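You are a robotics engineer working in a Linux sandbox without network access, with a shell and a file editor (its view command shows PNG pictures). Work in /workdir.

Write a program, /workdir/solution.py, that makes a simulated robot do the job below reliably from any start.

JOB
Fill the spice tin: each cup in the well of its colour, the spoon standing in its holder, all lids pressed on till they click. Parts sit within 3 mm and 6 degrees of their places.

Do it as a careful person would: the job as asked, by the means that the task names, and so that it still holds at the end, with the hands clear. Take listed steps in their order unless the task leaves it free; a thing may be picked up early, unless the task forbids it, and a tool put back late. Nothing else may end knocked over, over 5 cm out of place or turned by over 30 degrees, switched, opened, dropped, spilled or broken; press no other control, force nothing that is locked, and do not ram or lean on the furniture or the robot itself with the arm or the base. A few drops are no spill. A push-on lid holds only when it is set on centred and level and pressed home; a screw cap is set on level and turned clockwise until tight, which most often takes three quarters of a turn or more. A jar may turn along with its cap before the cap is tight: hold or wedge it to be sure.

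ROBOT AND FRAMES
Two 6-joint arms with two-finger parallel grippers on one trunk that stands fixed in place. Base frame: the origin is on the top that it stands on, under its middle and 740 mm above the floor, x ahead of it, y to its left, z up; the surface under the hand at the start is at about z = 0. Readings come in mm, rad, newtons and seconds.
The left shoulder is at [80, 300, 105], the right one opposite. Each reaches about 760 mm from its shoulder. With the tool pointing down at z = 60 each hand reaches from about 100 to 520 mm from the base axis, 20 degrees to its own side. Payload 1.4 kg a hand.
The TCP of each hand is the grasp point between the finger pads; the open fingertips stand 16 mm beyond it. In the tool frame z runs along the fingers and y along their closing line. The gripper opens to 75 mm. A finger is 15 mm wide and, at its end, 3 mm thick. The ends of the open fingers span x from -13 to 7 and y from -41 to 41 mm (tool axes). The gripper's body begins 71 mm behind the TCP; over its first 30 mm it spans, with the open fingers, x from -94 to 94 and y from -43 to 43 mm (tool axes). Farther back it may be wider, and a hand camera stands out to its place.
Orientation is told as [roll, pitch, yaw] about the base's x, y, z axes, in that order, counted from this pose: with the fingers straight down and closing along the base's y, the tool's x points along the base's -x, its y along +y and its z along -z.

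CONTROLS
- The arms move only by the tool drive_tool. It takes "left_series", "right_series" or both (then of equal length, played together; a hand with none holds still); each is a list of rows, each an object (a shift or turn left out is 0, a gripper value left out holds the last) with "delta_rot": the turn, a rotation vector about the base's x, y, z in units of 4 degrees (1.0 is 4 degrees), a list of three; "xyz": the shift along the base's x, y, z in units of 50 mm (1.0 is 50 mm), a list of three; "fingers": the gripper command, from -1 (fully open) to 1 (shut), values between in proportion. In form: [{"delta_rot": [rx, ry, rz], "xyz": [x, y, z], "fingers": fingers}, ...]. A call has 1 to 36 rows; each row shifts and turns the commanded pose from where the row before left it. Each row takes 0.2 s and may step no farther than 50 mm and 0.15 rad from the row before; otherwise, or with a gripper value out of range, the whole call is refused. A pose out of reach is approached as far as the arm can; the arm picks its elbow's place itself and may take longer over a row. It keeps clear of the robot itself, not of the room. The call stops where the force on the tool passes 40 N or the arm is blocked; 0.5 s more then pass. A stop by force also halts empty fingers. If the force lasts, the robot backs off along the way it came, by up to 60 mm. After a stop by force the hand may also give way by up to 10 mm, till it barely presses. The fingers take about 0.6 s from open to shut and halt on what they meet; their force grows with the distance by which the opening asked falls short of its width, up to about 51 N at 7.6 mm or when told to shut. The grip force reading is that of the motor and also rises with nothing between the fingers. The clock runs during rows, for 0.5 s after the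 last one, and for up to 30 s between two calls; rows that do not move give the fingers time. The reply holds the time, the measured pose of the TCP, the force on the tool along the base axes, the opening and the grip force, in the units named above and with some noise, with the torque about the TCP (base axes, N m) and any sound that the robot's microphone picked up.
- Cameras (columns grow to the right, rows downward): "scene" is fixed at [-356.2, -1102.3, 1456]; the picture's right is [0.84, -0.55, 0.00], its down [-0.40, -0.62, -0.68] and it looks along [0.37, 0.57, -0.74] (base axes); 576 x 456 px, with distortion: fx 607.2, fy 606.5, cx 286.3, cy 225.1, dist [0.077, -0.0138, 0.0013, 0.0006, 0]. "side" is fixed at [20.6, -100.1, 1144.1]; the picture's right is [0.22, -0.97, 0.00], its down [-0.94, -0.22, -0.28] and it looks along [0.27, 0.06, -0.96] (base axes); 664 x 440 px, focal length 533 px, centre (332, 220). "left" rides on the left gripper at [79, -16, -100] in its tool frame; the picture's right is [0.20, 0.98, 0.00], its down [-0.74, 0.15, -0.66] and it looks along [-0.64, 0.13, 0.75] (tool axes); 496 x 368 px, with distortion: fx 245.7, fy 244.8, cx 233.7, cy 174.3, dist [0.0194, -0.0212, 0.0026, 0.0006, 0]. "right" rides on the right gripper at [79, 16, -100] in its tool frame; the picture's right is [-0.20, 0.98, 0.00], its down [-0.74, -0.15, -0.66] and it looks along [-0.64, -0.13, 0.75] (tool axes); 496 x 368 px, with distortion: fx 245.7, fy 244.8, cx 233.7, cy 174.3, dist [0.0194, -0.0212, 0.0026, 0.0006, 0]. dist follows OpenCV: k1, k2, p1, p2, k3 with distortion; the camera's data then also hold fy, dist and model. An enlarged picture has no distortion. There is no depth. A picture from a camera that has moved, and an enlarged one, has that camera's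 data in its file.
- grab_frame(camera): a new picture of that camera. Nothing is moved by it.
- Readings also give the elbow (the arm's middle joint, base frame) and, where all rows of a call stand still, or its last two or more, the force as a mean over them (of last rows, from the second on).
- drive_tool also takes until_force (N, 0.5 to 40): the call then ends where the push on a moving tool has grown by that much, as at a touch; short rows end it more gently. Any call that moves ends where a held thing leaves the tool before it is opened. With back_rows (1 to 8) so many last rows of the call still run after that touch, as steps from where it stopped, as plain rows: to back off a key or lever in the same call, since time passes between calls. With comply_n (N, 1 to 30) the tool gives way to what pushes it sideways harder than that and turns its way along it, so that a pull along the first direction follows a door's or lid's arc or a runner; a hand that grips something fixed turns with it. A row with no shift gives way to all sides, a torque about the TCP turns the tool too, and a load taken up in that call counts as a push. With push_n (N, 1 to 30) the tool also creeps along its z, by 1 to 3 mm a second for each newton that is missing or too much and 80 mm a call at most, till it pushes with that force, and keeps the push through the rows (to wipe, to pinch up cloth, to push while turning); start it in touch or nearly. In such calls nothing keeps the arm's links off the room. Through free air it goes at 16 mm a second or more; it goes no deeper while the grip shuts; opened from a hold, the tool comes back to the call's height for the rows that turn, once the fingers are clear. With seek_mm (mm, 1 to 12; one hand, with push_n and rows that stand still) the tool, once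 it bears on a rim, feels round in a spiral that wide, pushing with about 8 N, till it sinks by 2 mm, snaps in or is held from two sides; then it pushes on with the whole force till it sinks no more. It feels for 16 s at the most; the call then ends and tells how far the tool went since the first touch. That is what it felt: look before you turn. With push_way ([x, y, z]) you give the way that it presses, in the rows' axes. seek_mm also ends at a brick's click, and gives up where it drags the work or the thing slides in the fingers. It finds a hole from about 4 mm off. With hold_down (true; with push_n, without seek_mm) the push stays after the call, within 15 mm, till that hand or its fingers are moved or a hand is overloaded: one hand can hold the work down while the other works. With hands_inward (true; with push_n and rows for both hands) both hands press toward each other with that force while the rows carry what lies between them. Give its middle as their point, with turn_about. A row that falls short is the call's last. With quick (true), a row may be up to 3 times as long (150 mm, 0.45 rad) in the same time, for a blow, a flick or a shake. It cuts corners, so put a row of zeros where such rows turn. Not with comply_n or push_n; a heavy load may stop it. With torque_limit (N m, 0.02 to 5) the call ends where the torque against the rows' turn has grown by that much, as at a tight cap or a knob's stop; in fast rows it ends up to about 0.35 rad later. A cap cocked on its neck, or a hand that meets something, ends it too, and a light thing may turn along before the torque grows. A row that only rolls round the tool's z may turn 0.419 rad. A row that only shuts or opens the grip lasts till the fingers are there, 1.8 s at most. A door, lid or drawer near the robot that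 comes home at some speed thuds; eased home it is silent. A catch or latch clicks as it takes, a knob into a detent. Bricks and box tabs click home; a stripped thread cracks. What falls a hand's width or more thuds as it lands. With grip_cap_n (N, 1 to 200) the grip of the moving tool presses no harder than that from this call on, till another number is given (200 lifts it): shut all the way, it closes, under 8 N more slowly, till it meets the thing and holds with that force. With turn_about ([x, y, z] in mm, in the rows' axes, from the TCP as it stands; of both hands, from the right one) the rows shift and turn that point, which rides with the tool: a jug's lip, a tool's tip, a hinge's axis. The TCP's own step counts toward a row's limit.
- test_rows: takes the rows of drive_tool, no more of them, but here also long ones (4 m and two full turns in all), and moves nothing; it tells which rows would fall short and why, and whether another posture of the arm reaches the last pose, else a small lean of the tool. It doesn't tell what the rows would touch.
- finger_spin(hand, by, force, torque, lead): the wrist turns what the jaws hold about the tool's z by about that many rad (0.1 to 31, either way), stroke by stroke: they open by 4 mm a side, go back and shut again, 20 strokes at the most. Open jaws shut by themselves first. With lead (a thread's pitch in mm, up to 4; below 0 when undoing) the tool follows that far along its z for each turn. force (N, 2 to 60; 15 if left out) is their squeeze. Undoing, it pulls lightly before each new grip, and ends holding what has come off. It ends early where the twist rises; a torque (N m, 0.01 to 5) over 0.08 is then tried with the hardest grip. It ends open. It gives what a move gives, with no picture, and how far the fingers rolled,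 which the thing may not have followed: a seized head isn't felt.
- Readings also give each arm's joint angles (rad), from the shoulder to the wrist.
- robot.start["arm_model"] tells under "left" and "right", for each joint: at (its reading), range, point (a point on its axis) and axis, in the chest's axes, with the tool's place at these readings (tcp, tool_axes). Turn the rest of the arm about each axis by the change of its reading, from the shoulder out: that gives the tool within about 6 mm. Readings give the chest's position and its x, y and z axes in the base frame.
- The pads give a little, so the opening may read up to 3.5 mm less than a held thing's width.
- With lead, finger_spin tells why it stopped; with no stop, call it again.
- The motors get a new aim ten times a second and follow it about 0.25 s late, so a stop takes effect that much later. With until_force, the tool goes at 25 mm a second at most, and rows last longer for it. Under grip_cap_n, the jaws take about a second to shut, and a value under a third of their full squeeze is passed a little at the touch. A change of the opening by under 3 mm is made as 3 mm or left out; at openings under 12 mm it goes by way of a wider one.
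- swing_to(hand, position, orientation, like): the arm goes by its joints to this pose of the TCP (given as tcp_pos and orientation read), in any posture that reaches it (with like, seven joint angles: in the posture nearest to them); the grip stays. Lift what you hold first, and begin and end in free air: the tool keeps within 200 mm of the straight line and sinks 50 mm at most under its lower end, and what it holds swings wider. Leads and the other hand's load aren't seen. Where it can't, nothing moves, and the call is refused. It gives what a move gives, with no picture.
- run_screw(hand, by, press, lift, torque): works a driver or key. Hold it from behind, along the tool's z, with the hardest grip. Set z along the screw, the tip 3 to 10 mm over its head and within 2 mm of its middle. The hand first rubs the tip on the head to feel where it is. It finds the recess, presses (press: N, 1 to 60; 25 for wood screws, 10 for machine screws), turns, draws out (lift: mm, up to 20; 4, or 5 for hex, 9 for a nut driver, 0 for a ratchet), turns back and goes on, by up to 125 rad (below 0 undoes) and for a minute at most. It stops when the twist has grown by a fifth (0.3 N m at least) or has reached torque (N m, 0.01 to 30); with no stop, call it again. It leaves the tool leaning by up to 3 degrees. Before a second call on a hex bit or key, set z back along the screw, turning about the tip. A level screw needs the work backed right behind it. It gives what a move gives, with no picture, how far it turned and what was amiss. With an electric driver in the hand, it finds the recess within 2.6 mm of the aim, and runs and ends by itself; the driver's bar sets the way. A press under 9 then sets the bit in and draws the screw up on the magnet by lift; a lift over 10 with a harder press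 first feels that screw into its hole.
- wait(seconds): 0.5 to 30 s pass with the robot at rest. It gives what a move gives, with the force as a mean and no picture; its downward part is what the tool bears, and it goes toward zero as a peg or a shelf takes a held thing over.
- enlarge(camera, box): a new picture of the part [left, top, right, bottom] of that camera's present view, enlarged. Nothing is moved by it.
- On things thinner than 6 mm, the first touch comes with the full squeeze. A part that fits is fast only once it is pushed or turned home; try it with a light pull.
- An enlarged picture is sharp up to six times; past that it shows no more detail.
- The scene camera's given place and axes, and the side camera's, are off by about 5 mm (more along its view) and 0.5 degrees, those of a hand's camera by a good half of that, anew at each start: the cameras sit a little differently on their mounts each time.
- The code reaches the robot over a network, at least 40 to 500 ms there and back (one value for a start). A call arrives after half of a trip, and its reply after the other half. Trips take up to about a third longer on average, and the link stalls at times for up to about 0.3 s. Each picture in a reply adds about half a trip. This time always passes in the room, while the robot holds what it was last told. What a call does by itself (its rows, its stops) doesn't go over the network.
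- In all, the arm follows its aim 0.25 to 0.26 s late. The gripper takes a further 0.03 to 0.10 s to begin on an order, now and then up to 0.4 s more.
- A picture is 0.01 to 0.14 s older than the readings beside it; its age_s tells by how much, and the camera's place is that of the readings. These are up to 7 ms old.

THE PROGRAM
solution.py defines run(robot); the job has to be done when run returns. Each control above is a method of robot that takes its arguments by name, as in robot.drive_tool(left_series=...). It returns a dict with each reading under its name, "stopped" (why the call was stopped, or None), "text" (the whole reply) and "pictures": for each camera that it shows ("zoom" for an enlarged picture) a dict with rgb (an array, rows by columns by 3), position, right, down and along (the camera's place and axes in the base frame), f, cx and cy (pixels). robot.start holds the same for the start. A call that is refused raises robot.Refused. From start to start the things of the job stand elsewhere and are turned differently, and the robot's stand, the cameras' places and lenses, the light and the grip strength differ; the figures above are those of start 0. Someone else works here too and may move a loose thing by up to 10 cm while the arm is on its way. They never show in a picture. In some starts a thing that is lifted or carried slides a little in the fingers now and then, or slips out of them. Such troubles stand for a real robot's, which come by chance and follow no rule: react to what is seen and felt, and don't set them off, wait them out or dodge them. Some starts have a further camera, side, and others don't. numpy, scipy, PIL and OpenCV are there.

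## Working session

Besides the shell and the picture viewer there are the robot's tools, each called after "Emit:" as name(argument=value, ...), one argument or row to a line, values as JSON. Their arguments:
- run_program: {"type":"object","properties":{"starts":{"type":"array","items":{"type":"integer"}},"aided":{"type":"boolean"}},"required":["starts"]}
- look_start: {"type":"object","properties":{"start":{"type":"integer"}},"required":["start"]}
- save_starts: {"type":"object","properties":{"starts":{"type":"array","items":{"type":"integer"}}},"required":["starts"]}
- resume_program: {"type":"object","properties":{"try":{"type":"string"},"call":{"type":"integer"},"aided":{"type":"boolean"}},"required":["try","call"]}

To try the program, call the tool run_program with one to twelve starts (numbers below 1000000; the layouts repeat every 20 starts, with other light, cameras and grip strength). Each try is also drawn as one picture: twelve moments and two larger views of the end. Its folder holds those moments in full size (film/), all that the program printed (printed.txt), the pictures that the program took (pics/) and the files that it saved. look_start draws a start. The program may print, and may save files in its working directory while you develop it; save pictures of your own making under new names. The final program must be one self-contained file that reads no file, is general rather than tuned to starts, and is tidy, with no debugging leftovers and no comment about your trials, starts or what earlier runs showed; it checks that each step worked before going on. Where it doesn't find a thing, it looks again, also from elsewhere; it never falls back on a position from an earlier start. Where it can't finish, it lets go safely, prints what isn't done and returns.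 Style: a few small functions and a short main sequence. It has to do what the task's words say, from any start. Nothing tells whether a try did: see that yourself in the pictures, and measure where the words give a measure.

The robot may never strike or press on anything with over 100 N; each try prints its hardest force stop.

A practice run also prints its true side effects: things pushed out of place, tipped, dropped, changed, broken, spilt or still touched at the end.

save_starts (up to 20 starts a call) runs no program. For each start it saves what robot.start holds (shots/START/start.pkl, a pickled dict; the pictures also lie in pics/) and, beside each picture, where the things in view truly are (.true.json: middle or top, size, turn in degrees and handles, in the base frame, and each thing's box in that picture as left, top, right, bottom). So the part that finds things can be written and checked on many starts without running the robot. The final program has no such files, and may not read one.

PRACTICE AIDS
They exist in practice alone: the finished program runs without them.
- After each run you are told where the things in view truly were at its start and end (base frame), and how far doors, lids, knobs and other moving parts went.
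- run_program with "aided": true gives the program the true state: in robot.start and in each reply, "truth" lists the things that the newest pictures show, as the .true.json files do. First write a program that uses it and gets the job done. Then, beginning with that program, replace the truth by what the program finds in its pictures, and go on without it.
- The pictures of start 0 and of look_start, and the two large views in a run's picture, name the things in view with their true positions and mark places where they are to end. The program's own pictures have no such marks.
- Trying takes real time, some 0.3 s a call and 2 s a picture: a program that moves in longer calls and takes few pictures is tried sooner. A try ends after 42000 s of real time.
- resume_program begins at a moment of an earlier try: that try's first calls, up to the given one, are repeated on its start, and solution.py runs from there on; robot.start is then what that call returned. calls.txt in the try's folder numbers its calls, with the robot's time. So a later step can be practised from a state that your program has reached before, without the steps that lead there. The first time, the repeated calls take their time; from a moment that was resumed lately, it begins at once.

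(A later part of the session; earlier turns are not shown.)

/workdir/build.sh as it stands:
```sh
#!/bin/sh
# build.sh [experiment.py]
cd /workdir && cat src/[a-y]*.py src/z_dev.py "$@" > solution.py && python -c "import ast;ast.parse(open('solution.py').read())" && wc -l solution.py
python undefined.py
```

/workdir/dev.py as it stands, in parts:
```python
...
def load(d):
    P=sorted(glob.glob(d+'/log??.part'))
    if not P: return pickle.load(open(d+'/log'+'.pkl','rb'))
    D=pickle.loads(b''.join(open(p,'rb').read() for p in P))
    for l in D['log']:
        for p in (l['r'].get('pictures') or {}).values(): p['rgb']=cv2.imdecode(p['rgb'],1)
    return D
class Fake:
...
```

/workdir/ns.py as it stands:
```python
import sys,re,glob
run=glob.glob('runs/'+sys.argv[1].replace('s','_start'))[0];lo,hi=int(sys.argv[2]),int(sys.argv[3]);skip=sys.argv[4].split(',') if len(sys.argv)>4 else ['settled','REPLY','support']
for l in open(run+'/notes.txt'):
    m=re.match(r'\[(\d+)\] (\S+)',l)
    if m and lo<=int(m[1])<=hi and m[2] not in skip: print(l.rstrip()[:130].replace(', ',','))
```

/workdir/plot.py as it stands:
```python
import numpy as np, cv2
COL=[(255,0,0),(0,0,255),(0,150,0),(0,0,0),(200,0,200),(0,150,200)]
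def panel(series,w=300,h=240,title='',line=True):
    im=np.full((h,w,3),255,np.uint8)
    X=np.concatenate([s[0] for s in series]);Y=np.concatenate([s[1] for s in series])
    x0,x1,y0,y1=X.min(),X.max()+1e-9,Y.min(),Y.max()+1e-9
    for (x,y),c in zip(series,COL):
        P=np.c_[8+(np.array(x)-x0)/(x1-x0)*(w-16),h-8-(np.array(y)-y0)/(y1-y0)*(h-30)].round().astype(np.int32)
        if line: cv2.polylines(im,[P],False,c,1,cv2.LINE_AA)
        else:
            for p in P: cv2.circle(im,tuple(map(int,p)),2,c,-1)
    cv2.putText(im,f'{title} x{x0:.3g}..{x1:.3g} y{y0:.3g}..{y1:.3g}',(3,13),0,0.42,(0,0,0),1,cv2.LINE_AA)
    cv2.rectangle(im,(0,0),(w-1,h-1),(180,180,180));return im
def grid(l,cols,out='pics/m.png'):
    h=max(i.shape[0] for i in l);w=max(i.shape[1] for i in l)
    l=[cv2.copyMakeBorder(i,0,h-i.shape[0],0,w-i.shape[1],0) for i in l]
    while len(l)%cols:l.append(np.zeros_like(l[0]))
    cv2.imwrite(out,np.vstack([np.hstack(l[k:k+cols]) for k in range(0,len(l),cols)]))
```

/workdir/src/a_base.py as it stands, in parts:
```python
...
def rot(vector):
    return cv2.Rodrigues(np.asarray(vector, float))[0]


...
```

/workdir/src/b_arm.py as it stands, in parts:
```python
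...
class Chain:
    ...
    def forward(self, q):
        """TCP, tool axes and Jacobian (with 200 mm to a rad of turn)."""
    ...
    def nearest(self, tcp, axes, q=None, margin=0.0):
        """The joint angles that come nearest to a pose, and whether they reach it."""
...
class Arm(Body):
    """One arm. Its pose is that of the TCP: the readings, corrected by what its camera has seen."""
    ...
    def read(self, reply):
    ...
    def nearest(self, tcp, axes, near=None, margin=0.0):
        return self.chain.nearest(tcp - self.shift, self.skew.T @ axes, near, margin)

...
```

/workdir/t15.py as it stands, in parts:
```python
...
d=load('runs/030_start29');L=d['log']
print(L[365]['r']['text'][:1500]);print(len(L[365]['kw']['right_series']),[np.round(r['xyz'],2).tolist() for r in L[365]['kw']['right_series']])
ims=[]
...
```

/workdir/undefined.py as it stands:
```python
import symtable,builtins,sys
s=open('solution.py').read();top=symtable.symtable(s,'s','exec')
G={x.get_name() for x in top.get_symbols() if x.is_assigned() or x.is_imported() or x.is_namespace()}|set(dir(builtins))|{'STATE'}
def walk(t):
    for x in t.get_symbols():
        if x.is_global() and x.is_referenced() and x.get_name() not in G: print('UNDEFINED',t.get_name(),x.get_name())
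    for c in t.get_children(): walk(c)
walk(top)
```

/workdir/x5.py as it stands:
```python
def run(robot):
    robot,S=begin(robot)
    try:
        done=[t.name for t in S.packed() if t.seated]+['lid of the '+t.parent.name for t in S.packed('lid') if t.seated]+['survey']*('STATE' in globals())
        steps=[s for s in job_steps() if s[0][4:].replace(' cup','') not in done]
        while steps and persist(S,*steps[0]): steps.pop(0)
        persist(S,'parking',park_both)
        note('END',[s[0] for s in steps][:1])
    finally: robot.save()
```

View /workdir/pics/m.jpg

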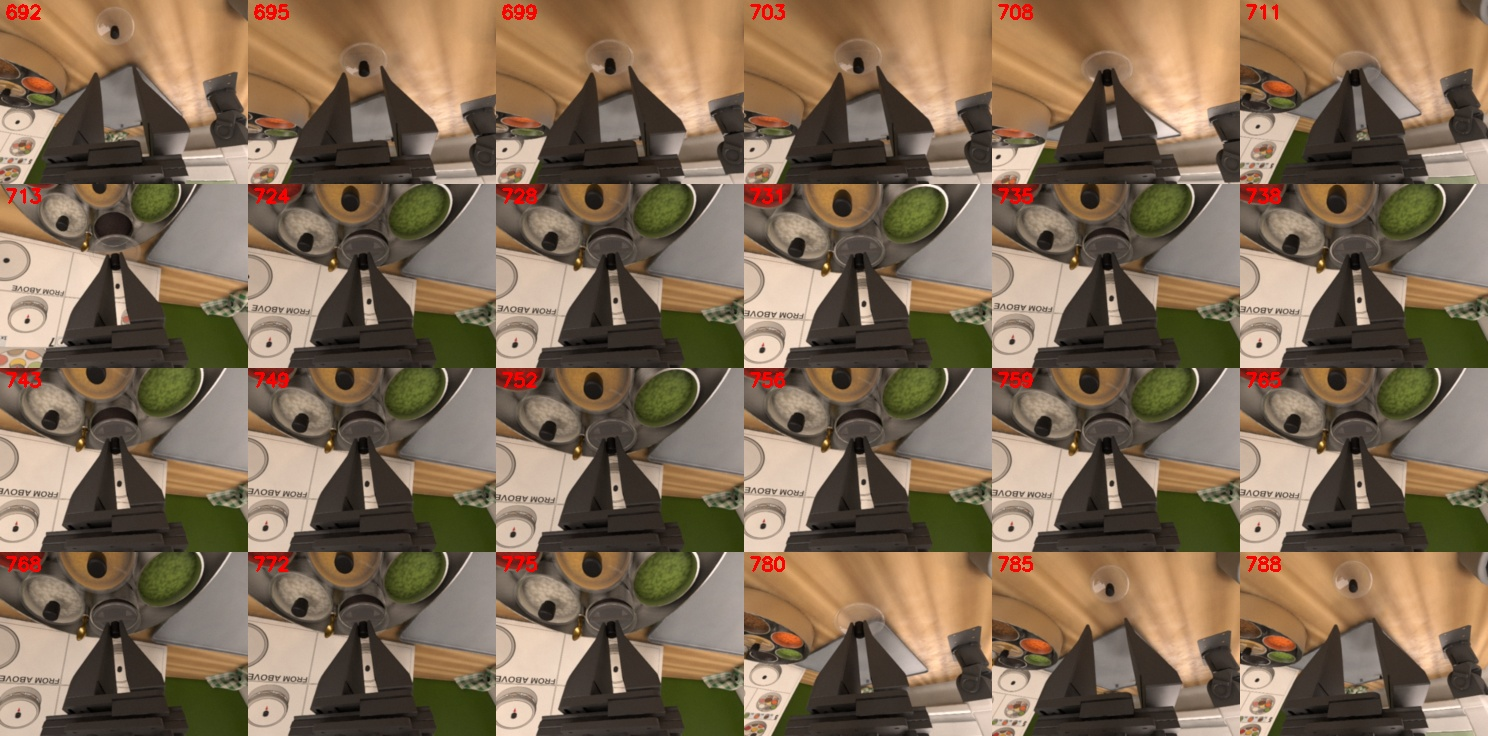

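```bash
cd /workdir && ./build.sh x5.py
```

```text
1570 solution.py
```

Emit:
run_program(
  starts=[208,228],
  aided=true,
)

```text
start 208: the program ran to its end; ended at 2110 s after 1228 calls; force stops 1, the hardest at 43 N; side effects: none; picture: runs/043_start208/film.png
truly, at the start (base frame, mm): round spice tin middle [406.0, -83.0, 25.0], turned -88.0 degrees; little brass spoon middle [449.0, 377.0, 30.0], turned -88.0 degrees; mustard cup middle [252.0, 93.0, 25.0], turned -88.0 degrees; masoor cup middle [248.0, 185.0, 25.0], turned -88.0 degrees; turmeric cup middle [245.0, 277.0, 25.0], turned -88.0 degrees; fennel cup middle [241.0, 369.0, 25.0], turned -88.0 degrees; cumin cup middle [356.0, 97.0, 25.0], turned -88.0 degrees; chilli cup middle [352.0, 189.0, 25.0], turned -88.0 degrees; urad cup middle [348.0, 281.0, 25.0], turned -88.0 degrees; clear cup lid middle [345.0, 373.0, 16.0], turned -88.0 degrees; clear cup lid middle [460.0, 102.0, 16.0], turned -88.0 degrees; clear cup lid middle [456.0, 193.0, 16.0], turned -88.0 degrees; clear cup lid middle [452.0, 285.0, 16.0], turned -88.0 degrees; clear cup lid middle [246.0, -291.0, 16.0], turned -90.0 degrees; clear cup lid middle [350.0, -292.0, 16.0], turned -90.0 degrees; clear cup lid middle [454.0, -293.0, 16.0], turned -90.0 degrees
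truly, at the end (base frame, mm): round spice tin middle [407.0, -83.0, 25.0], turned -88.0 degrees; little brass spoon middle [490.0, -81.0, 38.0], turned -36.0 degrees; mustard cup middle [461.0, -50.0, 25.0], turned -94.0 degrees; masoor cup middle [354.0, -53.0, 25.0], turned 141.0 degrees; turmeric cup middle [407.0, -83.0, 25.0], turned 165.0 degrees; fennel cup middle [407.0, -22.0, 25.0], turned -147.0 degrees; cumin cup middle [354.0, -115.0, 25.0], turned -115.0 degrees; chilli cup middle [409.0, -144.0, 25.0], turned -137.0 degrees; urad cup middle [462.0, -113.0, 25.0], turned 133.0 degrees; clear cup lid middle [204.0, -29.0, 12.0], turned -163.0 degrees; clear cup lid middle [407.0, -83.0, 53.0], turned -171.0 degrees; clear cup lid middle [462.0, -113.0, 53.0], turned 175.0 degrees; clear cup lid middle [164.0, -102.0, 12.0], turned -160.0 degrees; clear cup lid middle [246.0, -291.0, 16.0], turned -90.0 degrees; clear cup lid middle [350.0, -292.0, 16.0], turned -90.0 degrees; clear cup lid middle [454.0, -293.0, 16.0], turned -90.0 degrees
[697] TROUBLE the lid of the mustard cup: the lid does not go in
[779] TROUBLE the lid of the mustard cup: the lid does not go in
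[881] TROUBLE the lid of the mustard cup: the lid does not go in
[992] TROUBLE the lid of the mustard cup: the lid does not go in
[1091] TROUBLE the lid of the mustard cup: the lid does not go in
[1097] TROUBLE recovering: stopped in row 1 (right hand): the force on the tool passed its limit at 43 N (the readings are from after the stop); the c
[1218] TROUBLE the lid of the mustard cup: the lid does not go in
[1228] END ['the lid of the mustard cup']

start 228: the program ran to its end; ended at 1761 s after 904 calls; force stops 0; side effects: none; picture: runs/043_start228/film.png
truly, at the start (base frame, mm): round spice tin middle [406.0, -83.0, 25.0], turned -88.0 degrees; little brass spoon middle [449.0, 377.0, 30.0], turned -88.0 degrees; mustard cup middle [252.0, 93.0, 25.0], turned -88.0 degrees; masoor cup middle [248.0, 185.0, 25.0], turned -88.0 degrees; turmeric cup middle [245.0, 277.0, 25.0], turned -88.0 degrees; fennel cup middle [241.0, 369.0, 25.0], turned -88.0 degrees; cumin cup middle [356.0, 97.0, 25.0], turned -88.0 degrees; chilli cup middle [352.0, 189.0, 25.0], turned -88.0 degrees; urad cup middle [348.0, 281.0, 25.0], turned -88.0 degrees; clear cup lid middle [345.0, 373.0, 16.0], turned -88.0 degrees; clear cup lid middle [460.0, 102.0, 16.0], turned -88.0 degrees; clear cup lid middle [456.0, 193.0, 16.0], turned -88.0 degrees; clear cup lid middle [452.0, 285.0, 16.0], turned -88.0 degrees; clear cup lid middle [246.0, -291.0, 16.0], turned -90.0 degrees; clear cup lid middle [350.0, -292.0, 16.0], turned -90.0 degrees; clear cup lid middle [454.0, -293.0, 16.0], turned -90.0 degrees
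truly, at the end (base frame, mm): round spice tin middle [408.0, -83.0, 25.0], turned -89.0 degrees; little brass spoon middle [490.0, -80.0, 38.0], turned -26.0 degrees; mustard cup middle [460.0, -51.0, 25.0], turned -85.0 degrees; masoor cup middle [353.0, -54.0, 25.0], turned 136.0 degrees; turmeric cup middle [407.0, -83.0, 25.0], turned 159.0 degrees; fennel cup middle [407.0, -21.0, 25.0], turned -148.0 degrees; cumin cup middle [355.0, -115.0, 25.0], turned -127.0 degrees; chilli cup middle [408.0, -144.0, 25.0], turned -133.0 degrees; urad cup middle [461.0, -113.0, 25.0], turned 132.0 degrees; clear cup lid middle [407.0, -21.0, 53.0], turned 158.0 degrees; clear cup lid middle [460.0, -51.0, 53.0], turned -172.0 degrees; clear cup lid middle [408.0, -144.0, 53.0], turned 174.0 degrees; clear cup lid middle [355.0, -115.0, 53.0], turned 168.0 degrees; clear cup lid middle [353.0, -54.0, 53.0], turned -46.0 degrees; clear cup lid middle [407.0, -83.0, 53.0], turned -60.0 degrees; clear cup lid middle [461.0, -113.0, 53.0], turned -65.0 degrees
[233] TROUBLE the mustard cup: the mustard is not where it was
[904] END []
```

```bash
cd /workdir; python ns.py 043s208 610 780 "REPLY,support,over,hover"
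```

```text
[610] gripped 11.3 [2.6,0.6,0.5] [-0.4,-0.5,0.1]
[612] lifted [2.5,0.7,0.7] [-0.3,-0.5,0.1]
[619] fetch lid [178.0,-37.7,-0.0] 15
[627] down [-1.6,-0.5,0.4]
[630] gripped 11.3 [-1.8,-0.2,1.9] [-0.2,-0.6,0.1]
[632] lifted [-2.1,-0.3,2.2] [-0.5,-0.3,0.1]
[635] top [-0.3,-1.0,46.5] [1.2,-0.2]
[644] settled [1.2,1.8,9.0]
[646] mouth [1.6,-0.3,8.8] [-0.3,0.4] TRUE [57.1,30.0] z48 t2
[650] settled [-0.3,0.4,9.5]
[652] mouth [-0.2,0.8,9.3] [0.2,-0.2] TRUE [55.1,31.1] z49 t2
[655] sunk [-1.4,-0.4,2.7] [0.1,-0.1] [4.0,0.9,3.0] TRUE [55.1,31.1] z42 t1
[657] settled [0.8,0.2,9.0]
[659] mouth [2.0,1.2,8.3] [-0.6,-0.3] TRUE [58.2,32.0] z48 t1
[662] sunk [2.4,1.4,5.3] [-1.5,-0.7] [1.6,2.4,2.8] TRUE [58.2,32.0] z46 t0
[664] settled [1.0,-0.1,9.9]
[666] mouth [1.9,0.1,9.8] [0.0,0.2] TRUE [57.1,31.0] z49 t2
[669] sunk [-0.4,-0.7,5.7] [-1.3,-0.5] [3.6,1.5,3.7] TRUE [59.1,31.0] z46 t1
[671] settled [0.9,1.2,9.9]
[673] mouth [5.1,2.5,9.9] [0.0,0.1] TRUE [60.2,32.9] z49 t2
[679] settled [0.2,0.1,9.1]
[681] mouth [0.2,0.0,9.5] [0.2,-0.2] TRUE [56.1,31.1] z49 t2
[684] sunk [-0.9,-0.4,2.5] [0.9,-0.0] [3.5,1.9,2.7] TRUE [56.1,30.1] z42 t2
[688] settled [1.3,1.2,10.2]
[690] mouth [2.7,2.2,10.0] [-0.6,-0.4] TRUE [58.2,33.0] z50 t1
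[693] sunk [0.1,1.0,5.5] [-1.7,-0.7] [3.0,1.9,3.7] TRUE [57.2,32.0] z46 t0
[695] settled [2.0,0.6,10.6]
[697] mouth [3.8,1.4,9.2] [-0.1,-0.5] TRUE [59.2,32.0] z49 t2
[697] TROUBLE the lid of the mustard cup: the lid does not go in
[706] fetch lid [175.8,-45.7,-0.0] 15
[713] down [0.4,-0.7,-0.7]
[716] gripped 11.3 [-0.7,-0.2,0.1] [-0.2,-0.4,0.0]
[718] lifted [-0.5,-0.2,0.6] [-0.7,-0.0,0.2]
[721] top [0.2,-2.6,46.8] [0.9,0.1]
[730] settled [3.0,1.8,7.1]
[732] mouth [3.2,-1.6,6.0] [-1.0,0.6] TRUE [59.0,29.0] z46 t1
[736] settled [1.4,0.6,9.9]
[738] mouth [2.5,1.1,9.6] [-0.4,0.2] TRUE [58.2,32.0] z49 t1
[742] settled [0.6,0.9,9.7]
[744] mouth [1.1,1.4,9.9] [-0.1,-0.1] TRUE [56.2,32.1] z50 t1
[747] sunk [-1.2,0.4,4.3] [-1.0,-0.4] [3.4,1.8,3.8] TRUE [58.2,33.0] z45 t0
[751] settled [1.3,0.6,9.3]
[753] mouth [5.9,2.8,8.9] [-0.7,-0.4] TRUE [61.2,32.9] z49 t1
[757] settled [0.8,-0.2,9.3]
[759] mouth [1.3,-0.1,9.6] [0.1,0.0] TRUE [56.1,30.1] z49 t2
[762] sunk [0.9,0.2,5.2] [-0.7,0.0] [3.3,2.0,5.2] TRUE [59.2,32.0] z46 t1
[764] settled [0.4,0.6,9.7]
[766] mouth [3.4,1.8,9.6] [-0.3,-0.4] TRUE [59.2,32.0] z50 t1
[770] settled [1.1,0.3,9.3]
[772] mouth [1.3,0.4,9.1] [0.1,0.1] TRUE [57.1,31.0] z49 t2
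[775] sunk [-0.2,0.3,5.5] [-0.7,0.2] [3.7,1.7,4.7] TRUE [60.2,31.9] z46 t1
[777] settled [0.8,-0.6,9.0]
[779] mouth [5.7,1.4,9.2] [-0.2,-0.4] TRUE [61.2,31.9] z49 t2
[779] TROUBLE the lid of the mustard cup: the lid does not go in
```

```bash
cd /workdir && wc -l t3[2-4].py && cat t33.py t34.py | head -70; cat why.py
```

```text
  10 t32.py
  28 t33.py
  23 t34.py
  61 total
# seated cup estimate vs truth while its lid is being set on
from dev import *
import re
out=[]
for run in sorted(glob.glob('runs/040_*')+glob.glob('runs/035_*')):
    P=sorted(glob.glob(run+'/log??.part'))
    if not P: continue
    L=pickle.loads(b''.join(open(p,'rb').read() for p in P))['log'];N=open(run+'/notes.txt').read().splitlines()
    k=-1;first=None;names=list(WELLS)
    def est(call,name):
        st=next(l['state'] for l in L[call:] if l['state']);return [t[1][:2] for t in st['things'] if t[0]==name and isinstance(t[3],int)][0]-WELLS[name][:2]
    for n in N:
        c=int(re.match(r'\[(\d+)',n)[1])
        if 'DONE the masoor' in n or 'DONE the lid' in n: k+=1;j=0
        if not 0<=k<7: continue
        if 'lifted' in n: first=est(c,names[k])
        if '] mouth' in n:
            T=[l['r']['truth'] for l in L[c-2:c] if 'truth' in l['r']][0]
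            tin=[t for t in T if t['name']=='round spice tin'];cup=[t for t in T if t['name'].startswith(names[k])]
            if tin and cup:
                tr=((np.array(cup[0]['centre'])-tin[0]['centre'])@turned(tin[0]['yaw']+90))[:2]-WELLS[names[k]][:2];j+=1
                try: out.append(np.r_[tr,est(c,names[k]),first,j,int(run.split('start')[1]),k,json.loads(re.findall(r'\[.*?\]',n)[1])[:2],json.loads(re.findall(r'\[.*?\]',n)[3])-WELLS[names[k]][:2]])
                except (StopIteration,IndexError): pass
out=np.array(out);np.save('/tmp/cups.npy',out);out=out[(out[:,7]!=131)|(out[:,8]!=5)]
for lab,m in(('first',out[:,6]==1),('later',out[:,6]>2)):
    o=out[m];print(lab,len(o))
    for name,e in(('nominal',0*o[:,:2]),('tracked',o[:,2:4]),('half',o[:,2:4]/2),('frozen',o[:,4:6]),('frozen/2',o[:,4:6]/2)):
        r=np.linalg.norm(o[:,9:11]+o[:,2:4]-e-(o[:,11:13]-o[:,:2]),axis=1);r=r[r<20];print('  ',name,np.sqrt((r**2).mean()).round(2),np.percentile(r,[50,90,99]))
from show import *
import re
out=[]
for run in sys.argv[1:]:
    run=run.replace('s','_start');L=load('runs/'+run)['log'];N=open(f'runs/{run}/notes.txt').read().splitlines();k=-1;names=list(WELLS);want={}
    for n in N:
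        c=int(re.match(r'\[(\d+)',n)[1])
        if 'DONE the masoor' in n or 'DONE the lid' in n: k+=1
        if 0<=k<7 and '] mouth' in n and not('131' in run and c>850): want[c-1]=names[k]
    for n,make in looks(run):
        if n not in want: continue
        T=L[n-1]['r']['truth'];tin=[t for t in T if t['name']=='round spice tin'];cup=[t for t in T if t['name'].startswith(want[n])]
        lid=[t for t in T if 'clear' in t['name'] and cup and apart(t['centre'],cup[0]['centre'])<20]
        if not(tin and cup and lid): continue
        tr=((np.array(lid[0]['centre'])-cup[0]['centre'])@turned(tin[0]['yaw']+90))[:2];row=[]
        for keep in(1,0.5,0):
            S,a,V=make()
            for c in S.packed():
                if c.shape is CUP: w=WELLS[c.name]+4*UP;c.place=w+keep*(c.place-w)
            S.look(a,a.held);row.append(np.linalg.norm(((a.held.world(12*UP)-S.packed(want[n])[0].pose()[0])@S.tin.axes)[:2]-tr))
        out.append(row)
        if max(row)>2: print(run,n,want[n],np.array(row))
out=np.array(out);print(len(out),np.sqrt((out**2).mean(0)),np.median(out,0),np.percentile(out,90,0))
# why.py scale RUN:call ...   replay looks, print supports, overlay -> pics/m.jpg
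from show import *
import dev
out=[];F=dev.fit
def spy(views,things,*a,**k):
    s=F(views,things,*a,**k);print('   ',' '.join('%s %.2f%s'%(t.name[:4],v,t.pose()[0][:2].round().astype(int).tolist() if t.parent is None else '') for t,v in s.items()));spy.things=list(things);spy.views=views;return s
dev.fit=spy
for arg in sys.argv[2:]:
    run,want=arg.split(':');run=glob.glob('/workdir/runs/'+run.replace('s','_start'))[0].split('/')[-1]
    for n,make in looks(run):
        if str(n) in want.split(','):
            S,a,V=make();print(run,n,a.side,a.place.round());seen=S.look(a,focus(S,a,V))
            print('   ->',np.degrees(rotvec(a.skew)),a.shift)
            for im in [overlay(v,spy.things,float(sys.argv[1]),others=S.things) for v in spy.views[-1:]]: cv2.putText(im,str(n),(5,18),0,.6,(0,0,255),2);out.append(im)
grid(out,3,'pics/m.jpg')
```

```bash
cd /workdir && python ns.py 043s208 780 1228 "REPLY,support,over,hover,settled,down,gripped,top" | cut -c1-110
```

```text
[788] fetch lid [170.4,-55.7,0.0] 15
[804] lifted [-2.3,-0.2,1.0] [-0.7,-0.8,0.2]
[818] mouth [3.3,-1.2,8.3] [-0.2,0.5] TRUE [59.1,30.0] z48 t1
[828] mouth [1.0,0.3,9.9] [-0.3,0.0] TRUE [56.1,31.1] z50 t1
[831] sunk [4.5,2.7,5.1] [-1.6,-0.6] [4.1,2.7,2.5] TRUE [60.2,32.9] z46 t0
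[839] mouth [1.3,0.2,9.8] [0.1,0.3] TRUE [57.1,31.0] z50 t2
[842] sunk [4.4,2.2,5.1] [-1.2,-0.4] [3.0,1.5,3.5] TRUE [60.2,32.9] z46 t0
[846] mouth [0.6,0.4,10.2] [0.1,0.3] TRUE [56.1,31.1] z50 t2
[849] sunk [3.4,2.2,5.1] [-1.3,-0.6] [3.0,1.8,4.2] TRUE [59.2,33.0] z46 t1
[855] mouth [-0.1,0.3,9.5] [0.1,0.1] TRUE [56.1,31.1] z49 t2
[858] sunk [2.9,2.1,5.1] [-1.2,-0.7] [3.9,1.6,3.5] TRUE [59.2,33.0] z46 t0
[864] mouth [-0.4,-0.1,10.0] [0.8,0.2] TRUE [55.1,31.1] z49 t2
[867] sunk [4.0,2.7,5.0] [-0.5,-0.5] [3.3,2.2,3.6] TRUE [60.2,32.9] z46 t1
[871] mouth [-1.0,-1.1,10.2] [-0.4,0.0] TRUE [55.1,30.1] z50 t1
[874] sunk [3.3,1.4,4.9] [-1.6,-0.8] [3.3,2.2,3.3] TRUE [59.2,32.0] z46 t0
[878] mouth [-1.8,-1.2,10.0] [-0.2,-0.1] TRUE [54.1,30.1] z50 t2
[881] sunk [3.3,1.8,5.3] [-1.6,-0.9] [3.1,1.7,2.7] TRUE [59.2,32.0] z46 t1
[881] TROUBLE the lid of the mustard cup: the lid does not go in
[890] fetch lid [164.5,-68.2,0.0] 15
[916] lifted [-0.7,-0.0,0.2] [-0.7,-0.9,0.2]
[930] mouth [4.2,-0.3,7.0] [-0.4,0.4] TRUE [60.1,29.9] z46 t2
[940] mouth [1.1,1.4,10.2] [-0.3,0.3] TRUE [57.2,32.0] z50 t2
[943] sunk [4.4,3.4,5.3] [-1.4,-0.6] [4.9,3.0,1.8] TRUE [60.2,33.9] z46 t1
[949] mouth [1.8,-0.1,10.3] [-0.1,0.2] TRUE [57.1,31.0] z50 t2
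[957] mouth [0.1,0.5,10.2] [-0.1,-0.0] TRUE [56.1,31.1] z50 t2
[960] sunk [4.6,3.1,5.4] [-1.4,-0.8] [4.1,2.3,1.7] TRUE [60.2,33.9] z46 t1
[968] mouth [0.3,0.6,10.3] [0.3,-0.0] TRUE [56.1,31.1] z50 t2
[971] sunk [5.5,3.4,8.5] [-1.2,-0.7] [4.3,1.8,0.8] TRUE [61.2,33.9] z49 t1
[975] mouth [-0.3,0.1,10.4] [0.0,0.1] TRUE [55.1,31.1] z50 t2
[978] sunk [4.8,2.8,6.7] [-1.3,-0.5] [4.6,1.5,1.3] TRUE [60.2,32.9] z47 t1
[982] mouth [-0.9,-0.6,10.5] [0.2,0.0] TRUE [55.1,30.1] z50 t2
[985] sunk [4.0,2.2,6.4] [-1.4,-0.7] [4.4,1.9,1.7] TRUE [60.2,32.9] z47 t1
[989] mouth [-2.2,-1.2,10.7] [0.1,0.2] TRUE [53.1,30.2] z50 t2
[992] sunk [3.0,2.0,5.7] [-1.1,-0.6] [4.8,2.6,1.2] TRUE [59.2,33.0] z46 t1
[992] TROUBLE the lid of the mustard cup: the lid does not go in
[1001] fetch lid [157.7,-81.2,0.0] 15
[1027] lifted [0.9,-0.0,0.1] [-0.9,-0.6,0.2]
[1041] mouth [3.0,-1.1,7.3] [-0.5,0.5] TRUE [59.1,30.0] z47 t2
[1047] mouth [1.9,0.3,9.2] [-0.1,-0.1] TRUE [57.1,31.0] z49 t2
[1051] mouth [1.0,0.0,9.3] [-0.1,0.2] TRUE [57.1,31.0] z49 t2
[1054] sunk [7.8,4.3,8.9] [-1.6,-1.0] [4.0,2.9,2.3] TRUE [63.3,34.8] z50 t0
[1060] mouth [-0.2,1.0,9.7] [0.2,0.1] TRUE [56.2,32.1] z49 t2
[1063] sunk [8.0,4.9,8.9] [-1.7,-1.1] [3.1,2.0,2.3] TRUE [63.3,34.8] z50 t0
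[1067] mouth [-0.8,0.4,11.2] [-0.1,-0.1] TRUE [55.1,31.1] z51 t2
[1070] sunk [6.6,4.8,8.9] [-1.8,-1.1] [4.7,1.9,2.3] TRUE [62.3,34.8] z50 t1
[1074] mouth [0.2,-0.7,10.5] [0.4,0.1] TRUE [56.1,30.1] z50 t2
[1077] sunk [7.6,3.5,9.2] [-1.7,-0.9] [4.8,2.4,1.8] TRUE [63.2,33.8] z50 t0
[1081] mouth [-1.5,-0.9,11.5] [-0.0,0.1] TRUE [54.1,30.1] z51 t2
[1084] sunk [5.2,3.3,8.0] [-1.4,-1.0] [3.6,2.0,0.3] TRUE [61.2,33.9] z48 t1
[1088] mouth [-1.1,-0.9,11.4] [-0.3,0.1] TRUE [55.1,30.1] z51 t2
[1091] sunk [4.9,2.7,5.3] [-1.7,-0.8] [4.2,1.7,1.7] TRUE [60.2,32.9] z46 t1
[1091] TROUBLE the lid of the mustard cup: the lid does not go in
[1097] TROUBLE recovering: stopped in row 1 (right hand): the force on the tool passed its limit at 43 N (the 
[1100] relay lid [349.4,383.1,4.0] [200.0,-20.0,0.0] 10 left
[1113] lifted [1.0,0.3,1.2] [-1.0,-0.9,0.2]
[1120] fetch lid [201.3,-15.4,-0.0] 15
[1149] lifted [-3.0,-0.3,1.0] [-0.3,-0.2,0.1]
[1163] mouth [2.0,-1.1,7.8] [-0.6,0.5] TRUE [57.0,29.0] z47 t2
[1173] mouth [0.4,0.9,9.1] [0.1,-0.1] TRUE [56.1,31.1] z48 t2
[1176] sunk [-1.6,-0.4,2.8] [1.5,0.1] [4.1,0.7,2.3] TRUE [55.1,31.1] z41 t2
[1182] mouth [2.5,1.6,9.5] [-1.1,-0.3] TRUE [58.2,32.0] z50 t1
[1188] mouth [1.3,-0.3,9.6] [-0.3,0.2] TRUE [57.1,30.0] z49 t2
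[1191] sunk [-0.3,-1.0,5.3] [-2.0,-0.4] [2.7,2.2,1.9] TRUE [58.1,30.0] z46 t0
[1195] mouth [5.7,1.9,9.5] [0.3,-0.1] TRUE [61.2,32.9] z49 t2
[1199] mouth [1.6,1.4,9.1] [0.2,0.2] TRUE [57.2,32.0] z49 t2
[1202] sunk [-1.6,-0.2,2.8] [1.8,0.7] [3.5,0.6,3.9] TRUE [55.1,31.1] z41 t2
[1208] mouth [3.5,1.6,9.4] [-1.3,-0.1] TRUE [59.2,33.0] z50 t0
[1211] sunk [2.6,1.1,4.9] [-2.3,-0.6] [2.7,0.0,2.0] TRUE [58.2,32.0] z46 t1
[1215] mouth [1.7,1.9,10.0] [0.2,-0.1] TRUE [58.2,33.0] z50 t2
[1218] sunk [-1.5,-0.4,2.9] [1.4,0.2] [3.8,1.9,2.9] TRUE [56.1,31.1] z42 t2
[1218] TROUBLE the lid of the mustard cup: the lid does not go in
[1228] DONE parking
[1228] END ['the lid of the mustard cup']
```

```bash
cd /workdir && cat t11.py; python t11.py 043_start208 right 1048 1063 2>&1 | cut -c1-200; python t11.py 043_start208 right 648 656 | cut -c1-200
```

```text
from show import *
run=sys.argv[1];side=sys.argv[2];lo,hi=map(int,sys.argv[3:5])
d=load(f'/workdir/runs/{run}');a=Arm(Fake(d['start']),side);prev=None
for i,l in enumerate(d['log']):
    n=i+1+d.get('first',0);r=l['r']
    if 'left_tcp_pos' not in r: continue
    q0,p0,A0=a.q,a.read_tcp,a.read_axes;a.read(r)
    if l['name']=='drive_tool' and side+'_series' in l['kw'] and lo<=n<=hi:
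        rows=l['kw'][side+'_series'];cmd=50*np.sum([x['xyz'] for x in rows],0)
        foot=lambda p,A:p+A@np.array([0,0,7])-43*UP
        rv=rotvec(a.read_axes@A0.T)
        print(n,len(rows),'cmd',cmd.round(1),'got',(a.read_tcp-p0).round(1),'foot',(a.read_tcp-p0+np.cross(rv,-48*UP)).round(1),'dq',((a.q-q0)*1000).round().astype(int),'F',a.force.round())
1048 5 cmd [ 6.8  4.2 17.6] got [ 8.6  5.1 36.5] foot [ 9.8  5.7 36.5] dq [   0   60 -248  159   -1    0] F [-4. -3. -2.]
1049 12 cmd [ -7.9  -3.4 -17.6] got [ -9.3  -4.9 -36.2] foot [-10.6  -5.7 -36.2] dq [   2  -58  244 -153    2    2] F [5. 3. 1.]
1052 3 cmd [ 6.7  4.2 -3.8] got [6.3 3.8 0.4] foot [7.7 4.6 0.4] dq [  0  -4  10 -39   1   0] F [4. 3. 2.]
1055 5 cmd [ 6.4  4.  22.3] got [ 7.9  4.4 35.9] foot [ 9.1  5.1 35.9] dq [  -1   55 -236  154    0    0] F [-5. -3. -3.]
1056 12 cmd [-13.3  -8.5 -17.4] got [-13.9  -8.2 -34.6] foot [-16.4  -9.7 -34.6] dq [   0  -50  219 -110    1    2] F [6. 3. 1.]
1057 5 cmd [ 7.4  4.5 17.4] got [ 7.6  5.  35. ] foot [ 8.8  5.7 35. ] dq [   1   57 -238  154    2    0] F [-4. -3. -2.]
1058 12 cmd [ -7.7  -4.6 -17.5] got [ -8.9  -4.6 -35.7] foot [-10.3  -5.2 -35.7] dq [  -1  -57  241 -152   -7   -4] F [4. 1. 1.]
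1061 3 cmd [ 6.9  4.2 -2.8] got [ 7.1  3.5 -0.2] foot [ 8.8  4.3 -0.2] dq [  0 -11  24 -53   5   2] F [3. 2. 2.]
648 12 cmd [ -1.4   0.6 -14.7] got [ -0.9   0.1 -30.6] foot [ -1.3   0.6 -30.6] dq [  -4  -32  177 -145  -14   -1] F [4. 2. 1.]
649 5 cmd [ 1.1  0.7 14.7] got [ 1.3  0.8 30.7] foot [ 1.4  0.9 30.7] dq [   0   32 -178  141    1    3] F [-4. -4. -3.]
650 12 cmd [ -1.5  -0.7 -14.6] got [ -3.1  -0.8 -31. ] foot [ -3.5  -1.  -31. ] dq [   2  -33  180 -138   -1    0] F [4. 2. 1.]
653 3 cmd [  0.1   0.1 -14.5] got [ 0.2  0.1 -7.6] foot [ 0.8  0.4 -7.6] dq [  0 -18  63 -57   1   0] F [4. 1. 3.]
656 5 cmd [ 0.3  0.2 28.3] got [ 1.4  0.7 37.7] foot [ 1.7  0.8 37.7] dq [   1   27 -196  163    2   -2] F [-5. -3. -2.]
```

```bash
cd /workdir && cat > t36.py <<'E'
from show import *
run=sys.argv[1];side='right'
d=load(f'/workdir/runs/{run}');a=Arm(Fake(d['start']),side)
for n in map(int,sys.argv[2:]):
    l=d['log'][n-1];r=l['r']
    if 'left_tcp_pos' not in r: continue
    a.read(r);print(n,l['name'],a.q.round(3),a.read_tcp,r['text'][:260].replace('\n',' ') if 'reach' in r['text'] or 'short' in r['text'] else '')
    if l['name']=='drive_tool' and len(l['kw']['right_series'])<4: print([np.round(50*np.array(x['xyz']),1).tolist() for x in l['kw']['right_series']])
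E
python t36.py 043_start208 649 650 653 1048 1049 1052 1055 1056 1057 1058 1061
```

```text
649 drive_tool [0.54 0.76 0.83 1.27 1.52 0.05] [458.4 -47.4 111.8] 
650 drive_tool [0.54 0.72 1.01 1.14 1.52 0.05] [455.3 -48.2  80.8] 
653 drive_tool [0.54 0.7  1.07 1.08 1.52 0.05] [455.5 -48.1  73.2] 
[[0.1, 0.0, -7.2], [0.0, 0.0, -7.3], [0, 0, 0]]
1048 drive_tool [0.54 0.8  0.74 1.29 1.52 0.04] [468.6 -41.5 115.5] 
1049 drive_tool [0.54 0.74 0.98 1.14 1.52 0.05] [459.3 -46.4  79.3] 
1052 drive_tool [0.54 0.73 0.99 1.1  1.52 0.05] [465.6 -42.6  79.7] 
[[6.6, 4.1, 3.6], [0.1, 0.1, -7.4], [0, 0, 0]]
1055 drive_tool [0.54 0.79 0.76 1.25 1.52 0.05] [473.5 -38.2 115.6] 
1056 drive_tool [0.54 0.74 0.98 1.15 1.52 0.05] [459.6 -46.4  81. ] 
1057 drive_tool [0.54 0.8  0.74 1.3  1.52 0.05] [467.2 -41.4 116. ] 
1058 drive_tool [0.54 0.74 0.98 1.15 1.51 0.04] [458.3 -46.   80.3] 
1061 drive_tool [0.54 0.73 1.   1.09 1.52 0.05] [465.4 -42.5  80.1] 
[[6.7, 4.2, 4.9], [0.1, 0.1, -7.7], [0, 0, 0]]
```

```bash
cd /workdir && python t11.py 043_start208 right 800 832 | cut -c1-200; cat > t37.py <<'E'
from show import *
run=sys.argv[1];side='right'
d=load(f'/workdir/runs/{run}');a=Arm(Fake(d['start']),side)
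lo,hi=map(int,sys.argv[2:4])
for n,l in enumerate(d['log'],1):
    r=l['r']
    if 'left_tcp_pos' in r: a.read(r)
    if lo<=n<=hi:
        if l['state']: print(n,'slack',(l['state']['arms'][side][4]*1000).round(),a.q)
        if l['name']=='drive_tool' and not r['text'].startswith('time'): print(n,r['text'].split('time_s')[0][:250].replace('\n',' '))
E
python t37.py 043_start208 798 832
```

```text
800 4 cmd [0 0 0] got [0.7 1.  0.1] foot [0.9 1.2 0.1] dq [ 0  0  0 -5  2  0] F [ 0. -1.  2.]
803 10 cmd [ 2.6  5.3 95.7] got [ 2.1  1.5 80.7] foot [ 2.2  1.6 80.7] dq [  -5  -66 -270  334   -2   -6] F [ 0. -1. -2.]
805 16 cmd [289.1   2.5 -10.1] got [286.8   7.3   4.2] foot [284.9   5.    4.2] dq [ -560   954 -1310   414    10    18] F [-4. -2. -3.]
808 12 cmd [  0.2   8.3 -24.9] got [  2.2   2.8 -37.9] foot [  3.2   3.  -37.9] dq [   5  -58  257 -216    8    0] F [5. 3. 2.]
809 5 cmd [ 3.7  2.3 24.8] got [ 5.6  3.3 38.9] foot [ 6.8  3.9 38.9] dq [   0   46 -235  160    1    0] F [-3. -3. -2.]
810 12 cmd [ -4.8  -3.4 -23.4] got [ -8.5  -4.8 -41.4] foot [-10.3  -5.7 -41.4] dq [   0  -47  246 -157   -1    0] F [5. 3. 2.]
811 5 cmd [ 2.2  1.4 23.4] got [ 5.5  3.  42. ] foot [ 6.6  3.6 42. ] dq [   0   53 -262  182    1    0] F [-5. -4. -2.]
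812 12 cmd [ -2.2  -1.9 -21. ] got [ -2.8  -2.7 -38.4] foot [ -3.2  -3.1 -38.4] dq [  -1  -60  260 -190    2    2] F [5. 3. 1.]
813 5 cmd [ 4.6  2.8 21. ] got [ 6.2  3.3 38. ] foot [ 7.3  3.9 38. ] dq [   0   53 -245  166    2   -2] F [-5. -3. -2.]
814 12 cmd [ -5.6  -3.5 -20.1] got [ -8.   -4.4 -38.2] foot [ -9.1  -5.1 -38.2] dq [   1  -65  266 -175    0    2] F [5. 2. 2.]
815 5 cmd [ 3.9  2.4 20.1] got [ 6.6  3.4 37.8] foot [ 7.8  4.  37.8] dq [   0   47 -232  157    2   -2] F [-4. -4. -3.]
816 12 cmd [ -4.2  -2.5 -19. ] got [ -6.3  -3.6 -36.4] foot [ -7.4  -4.2 -36.4] dq [   0  -46  225 -151   -2    0] F [5. 2. 0.]
819 5 cmd [ 4.3  2.6 19.4] got [ 5.6  3.1 36.6] foot [ 6.7  3.8 36.6] dq [   0   41 -217  149    2    0] F [-6. -4. -2.]
820 12 cmd [ -6.5  -1.  -18.6] got [ -8.1  -2.6 -36.6] foot [ -9.4  -3.  -36.6] dq [   0  -50  233 -155   -9    5] F [5. 3. 1.]
821 5 cmd [ 3.6  2.2 18.6] got [ 5.8  3.3 36.6] foot [ 6.9  4.  36.6] dq [   0   36 -207  142    0    0] F [-5. -2. -2.]
822 12 cmd [ -3.6  -1.9 -18. ] got [ -5.   -2.1 -36.1] foot [ -5.9  -2.7 -36.1] dq [   2  -37  207 -147    2    2] F [4. 3. 1.]
823 5 cmd [ 4.6  2.8 17.9] got [ 6.1  3.5 35.6] foot [ 7.2  4.1 35.6] dq [   0   46 -221  151    0    0] F [-5. -3. -1.]
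824 12 cmd [ -5.   -3.  -17.5] got [ -5.6  -2.5 -34. ] foot [ -6.6  -2.8 -34. ] dq [   0  -44  211 -146   -4    0] F [5. 2. 1.]
825 5 cmd [ 5.7  3.6 17.4] got [ 5.4  2.8 33.6] foot [ 6.5  3.5 33.6] dq [  -1   32 -188  128    0    0] F [-5. -3. -2.]
826 12 cmd [ -6.4  -4.  -17.6] got [ -6.8  -4.  -34.2] foot [ -8.2  -4.9 -34.2] dq [   0  -33  192 -124    0   -2] F [5. 2. 0.]
829 3 cmd [  3.9   2.4 -10. ] got [ 3.9  2.4 -4.4] foot [ 4.7  2.9 -4.4] dq [  0  -3  24 -41   0   2] F [4. 3. 2.]
832 5 cmd [ 4.9  3.  28. ] got [ 7.   4.2 40.9] foot [ 8.4  5.  40.9] dq [   0   42 -234  159    0    0] F [-4. -3. -2.]
801 slack [ 10.   7.  22. -14.   5.  14.] [ 1.1  -0.06  2.27  0.64  1.52  0.03]
804 slack [ 15. -23. -10.  14.   7.  20.] [ 1.1  -0.13  2.    0.97  1.51  0.02]
806 slack [-5. -1. 40. -6.  9. 11.] [0.54 0.83 0.69 1.38 1.52 0.04]
817 slack [  7. -41.  43. -16.   7.  11.] [0.54 0.75 0.97 1.16 1.54 0.04]
827 slack [  8. -44.  47. -16.   9.  14.] [0.55 0.74 0.98 1.16 1.53 0.05]
830 slack [  8. -41.  65. -33.   9.  12.] [0.55 0.74 1.   1.12 1.53 0.05]
```

```bash
cd /workdir && cat > t38.py <<'E'
# true slack from summed rows
from show import *
from plot import *
run=sys.argv[1];side='right'
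d=load(f'/workdir/runs/{run}');a=Arm(Fake(d['start']),side)
p,A,_=a.chain.forward(a.q);R=[]
for n,l in enumerate(d['log'],1):
    r=l['r'];q0=a.q
    if 'left_tcp_pos' in r: a.read(r)
    if l['name']=='drive_tool' and side+'_series' in l['kw']:
        for x in l['kw'][side+'_series']:
            p=p+50*np.array(x['xyz']);A=rot(np.radians(4*np.array(x.get('delta_rot',[0,0,0]))))@A
        c,ok=a.chain.nearest(p,A,a.q)
        head=r['text'].split('time_s')[0].strip()
        if head and 'snap' not in head: print(n,head[:200])
        R.append((n,len(l['kw'][side+'_series']),(c-a.q)*1000,(a.q-q0)*1000,p-a.read_tcp,a.read_tcp,ok))
    if l['state'] and R: R[-1]=R[-1][:7]+(l['state']['arms'][side][4]*1000,)
for x in R:
    if len(x)>7 and x[1]>=9 and x[3][2]>60 and x[5][2]<90 and abs(x[3][0])<60: print(x[0],'true',x[2].round().astype(int),'believed',x[7].round().astype(int),x[5].round(),x[6])
E
python t38.py 043_start208 | awk 'NR%2==0 || !/true/' | cut -c1-200 | head -70
```

```text
134 true [  5   9  16 -14   4  13] believed [  9  17  17 -19   6  18] [180. -41.  68.] True
152 true [  6   4  22 -15   4  11] believed [  7  10  20 -16   4  15] [401. -81.  65.] True
204 true [  7 -41  25 -24   6  14] believed [  6 -34  21 -23   7  14] [ 460. -113.   64.] True
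224 true [  9  16  21 -21  10  20] believed [  6  21  20 -19   9  16] [276.  89.  78.] True
246 true [ 11 -40  23 -23   7  15] believed [  6 -34  16 -17   6  10] [455. -50.  68.] True
284 true [ 13  20  13 -13   7  18] believed [  7  23  11 -10   7  11] [179. -40.  68.] True
302 true [ 13   3  29 -23   8  18] believed [  8  12  17 -16  10  13] [ 406. -145.   65.] True
319 true [ 10 -38  29 -26   7  13] believed [  5 -32  16 -15   6   7] [346.  96.  65.] True
343 true [ 12   6  24 -26  10  20] believed [  5  16  13 -18   7  11] [ 343. -113.   63.] True
403 true [ 14 -41  37 -31  12  18] believed [  8 -32  21 -20  16  13] [403. -24.  65.] True
445 true [ 16  14  20 -21   7  20] believed [  4  19  12 -12   5   7] [178. -46.  66.] True
461 true [ 15   6  26 -19   9  22] believed [  5  15  10 -10   5   9] [344. -47.  64.] True
503 true [ 22  17  21 -26  13  26] believed [ 10  20  14 -16  13  13] [180. -41.  47.] True
523 true [ 15   2  40 -28   6  22] believed [  6  14  16 -13   7  12] [401. -81.  77.] True
566 true [ 21  10  30 -29  11  27] believed [  5  11  22 -20   8  11] [179. -38.  47.] True
588 true [ 13 -49  55 -35   9  16] believed [  5 -30  15 -14   8   9] [ 460. -110.   78.] True
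644 true [ 13 -60  75 -47  11  17] believed [  5 -41  31 -21   9   9] [457. -49.  80.] True
657 true [ 14 -54  63 -41  13  19] believed [  6 -35  19 -15  10  11] [458. -48.  80.] True
671 true [ 15 -62  78 -50  13  22] believed [  7 -41  30 -23  10  14] [460. -46.  81.] True
688 true [ 15 -57  70 -47  12  19] believed [  7 -38  26 -22   9  11] [458. -47.  81.] True
730 true [ 17 -71  96 -59  10  23] believed [  7 -52  50 -31   7  14] [461. -48.  77.] True
742 true [ 17 -69  95 -59   9  20] believed [  7 -50  47 -30   6  11] [458. -46.  81.] True
757 true [ 16 -69  92 -55  11  18] believed [  6 -49  42 -25   8  10] [458. -48.  80.] True
770 true [ 16 -75 100 -55  10  17] believed [  6 -55  49 -25   7   8] [459. -47.  80.] True
792 true [ 37   5  37 -30  18  43] believed [ 11   7  21 -12   8  18] [170. -61.  35.] True
816 true [ 19 -77 105 -59  11  21] believed [  7 -41  43 -16   7  11] [459. -50.  78.] True
837 true [ 18 -83 113 -62  11  24] believed [  7 -46  50 -18   7  15] [457. -48.  80.] True
853 true [ 18 -85 114 -61   9  21] believed [  6 -48  51 -17   5  11] [456. -48.  79.] True
869 true [ 18 -89 124 -68  13  21] believed [  7 -53  62 -24   9  11] [455. -49.  80.] True
894 true [ 44  -4  41 -28  19  51] believed [ 14  10  22 -13   8  21] [162. -76.  34.] True
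902 true [ 53  -8  43 -27  25  55] believed [ 23   7  24 -12  15  26] [165. -71.  42.] True
938 true [ 20 -95 129 -68  10  24] believed [  7 -54  53 -28   6  11] [458. -46.  80.] True
955 true [ 21 -99 136 -67  13  27] believed [  8 -59  61 -27   9  14] [458. -47.  80.] True
973 true [  21 -103  140  -71   14   27] believed [  8 -63  65 -31  10  15] [457. -47.  80.] True
987 true [  20 -101  139  -73   11   21] believed [  7 -61  65 -33   7   9] [455. -49.  81.] True
1009 true [ 60 -17  44 -17  23  64] believed [15  2 20 -6  9 21] [156. -85.  36.] True
1039 true [  23 -114  157  -76   13   25] believed [  9 -54  64 -24   9  12] [461. -48.  78.] True
1049 true [  23 -117  160  -77   12   27] believed [  9 -56  68 -24   8  13] [459. -46.  79.] True
1065 true [  23 -115  157  -73   16   25] believed [  9 -55  65 -21  12  11] [458. -46.  81.] True
1079 true [  24 -116  161  -76   14   24] believed [  9 -57  71 -25  10  10] [457. -48.  82.] True
1125 true [ 59  17 103 -99  32  70] believed [  5  16  11 -16  13   8] [190. -29.  30.] True
1133 true [ 60  18 103 -97  35  73] believed [  6  20   8 -15  15  11] [195. -22.  41.] True
1141 true [ 64  12 110 -98  35  71] believed [ 10  16  14 -17  15  10] [198. -20.  46.] True
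1171 true [  26 -119  241 -144   22   33] believed [  9 -37  21 -16  11   9] [455. -48.  79.] True
1186 true [  28 -118  242 -146   24   35] believed [ 11 -38  24 -20  13  11] [456. -49.  80.] True
1206 true [  28 -115  239 -143   22   33] believed [ 11 -37  25 -19  11   9] [458. -47.  80.] True
```

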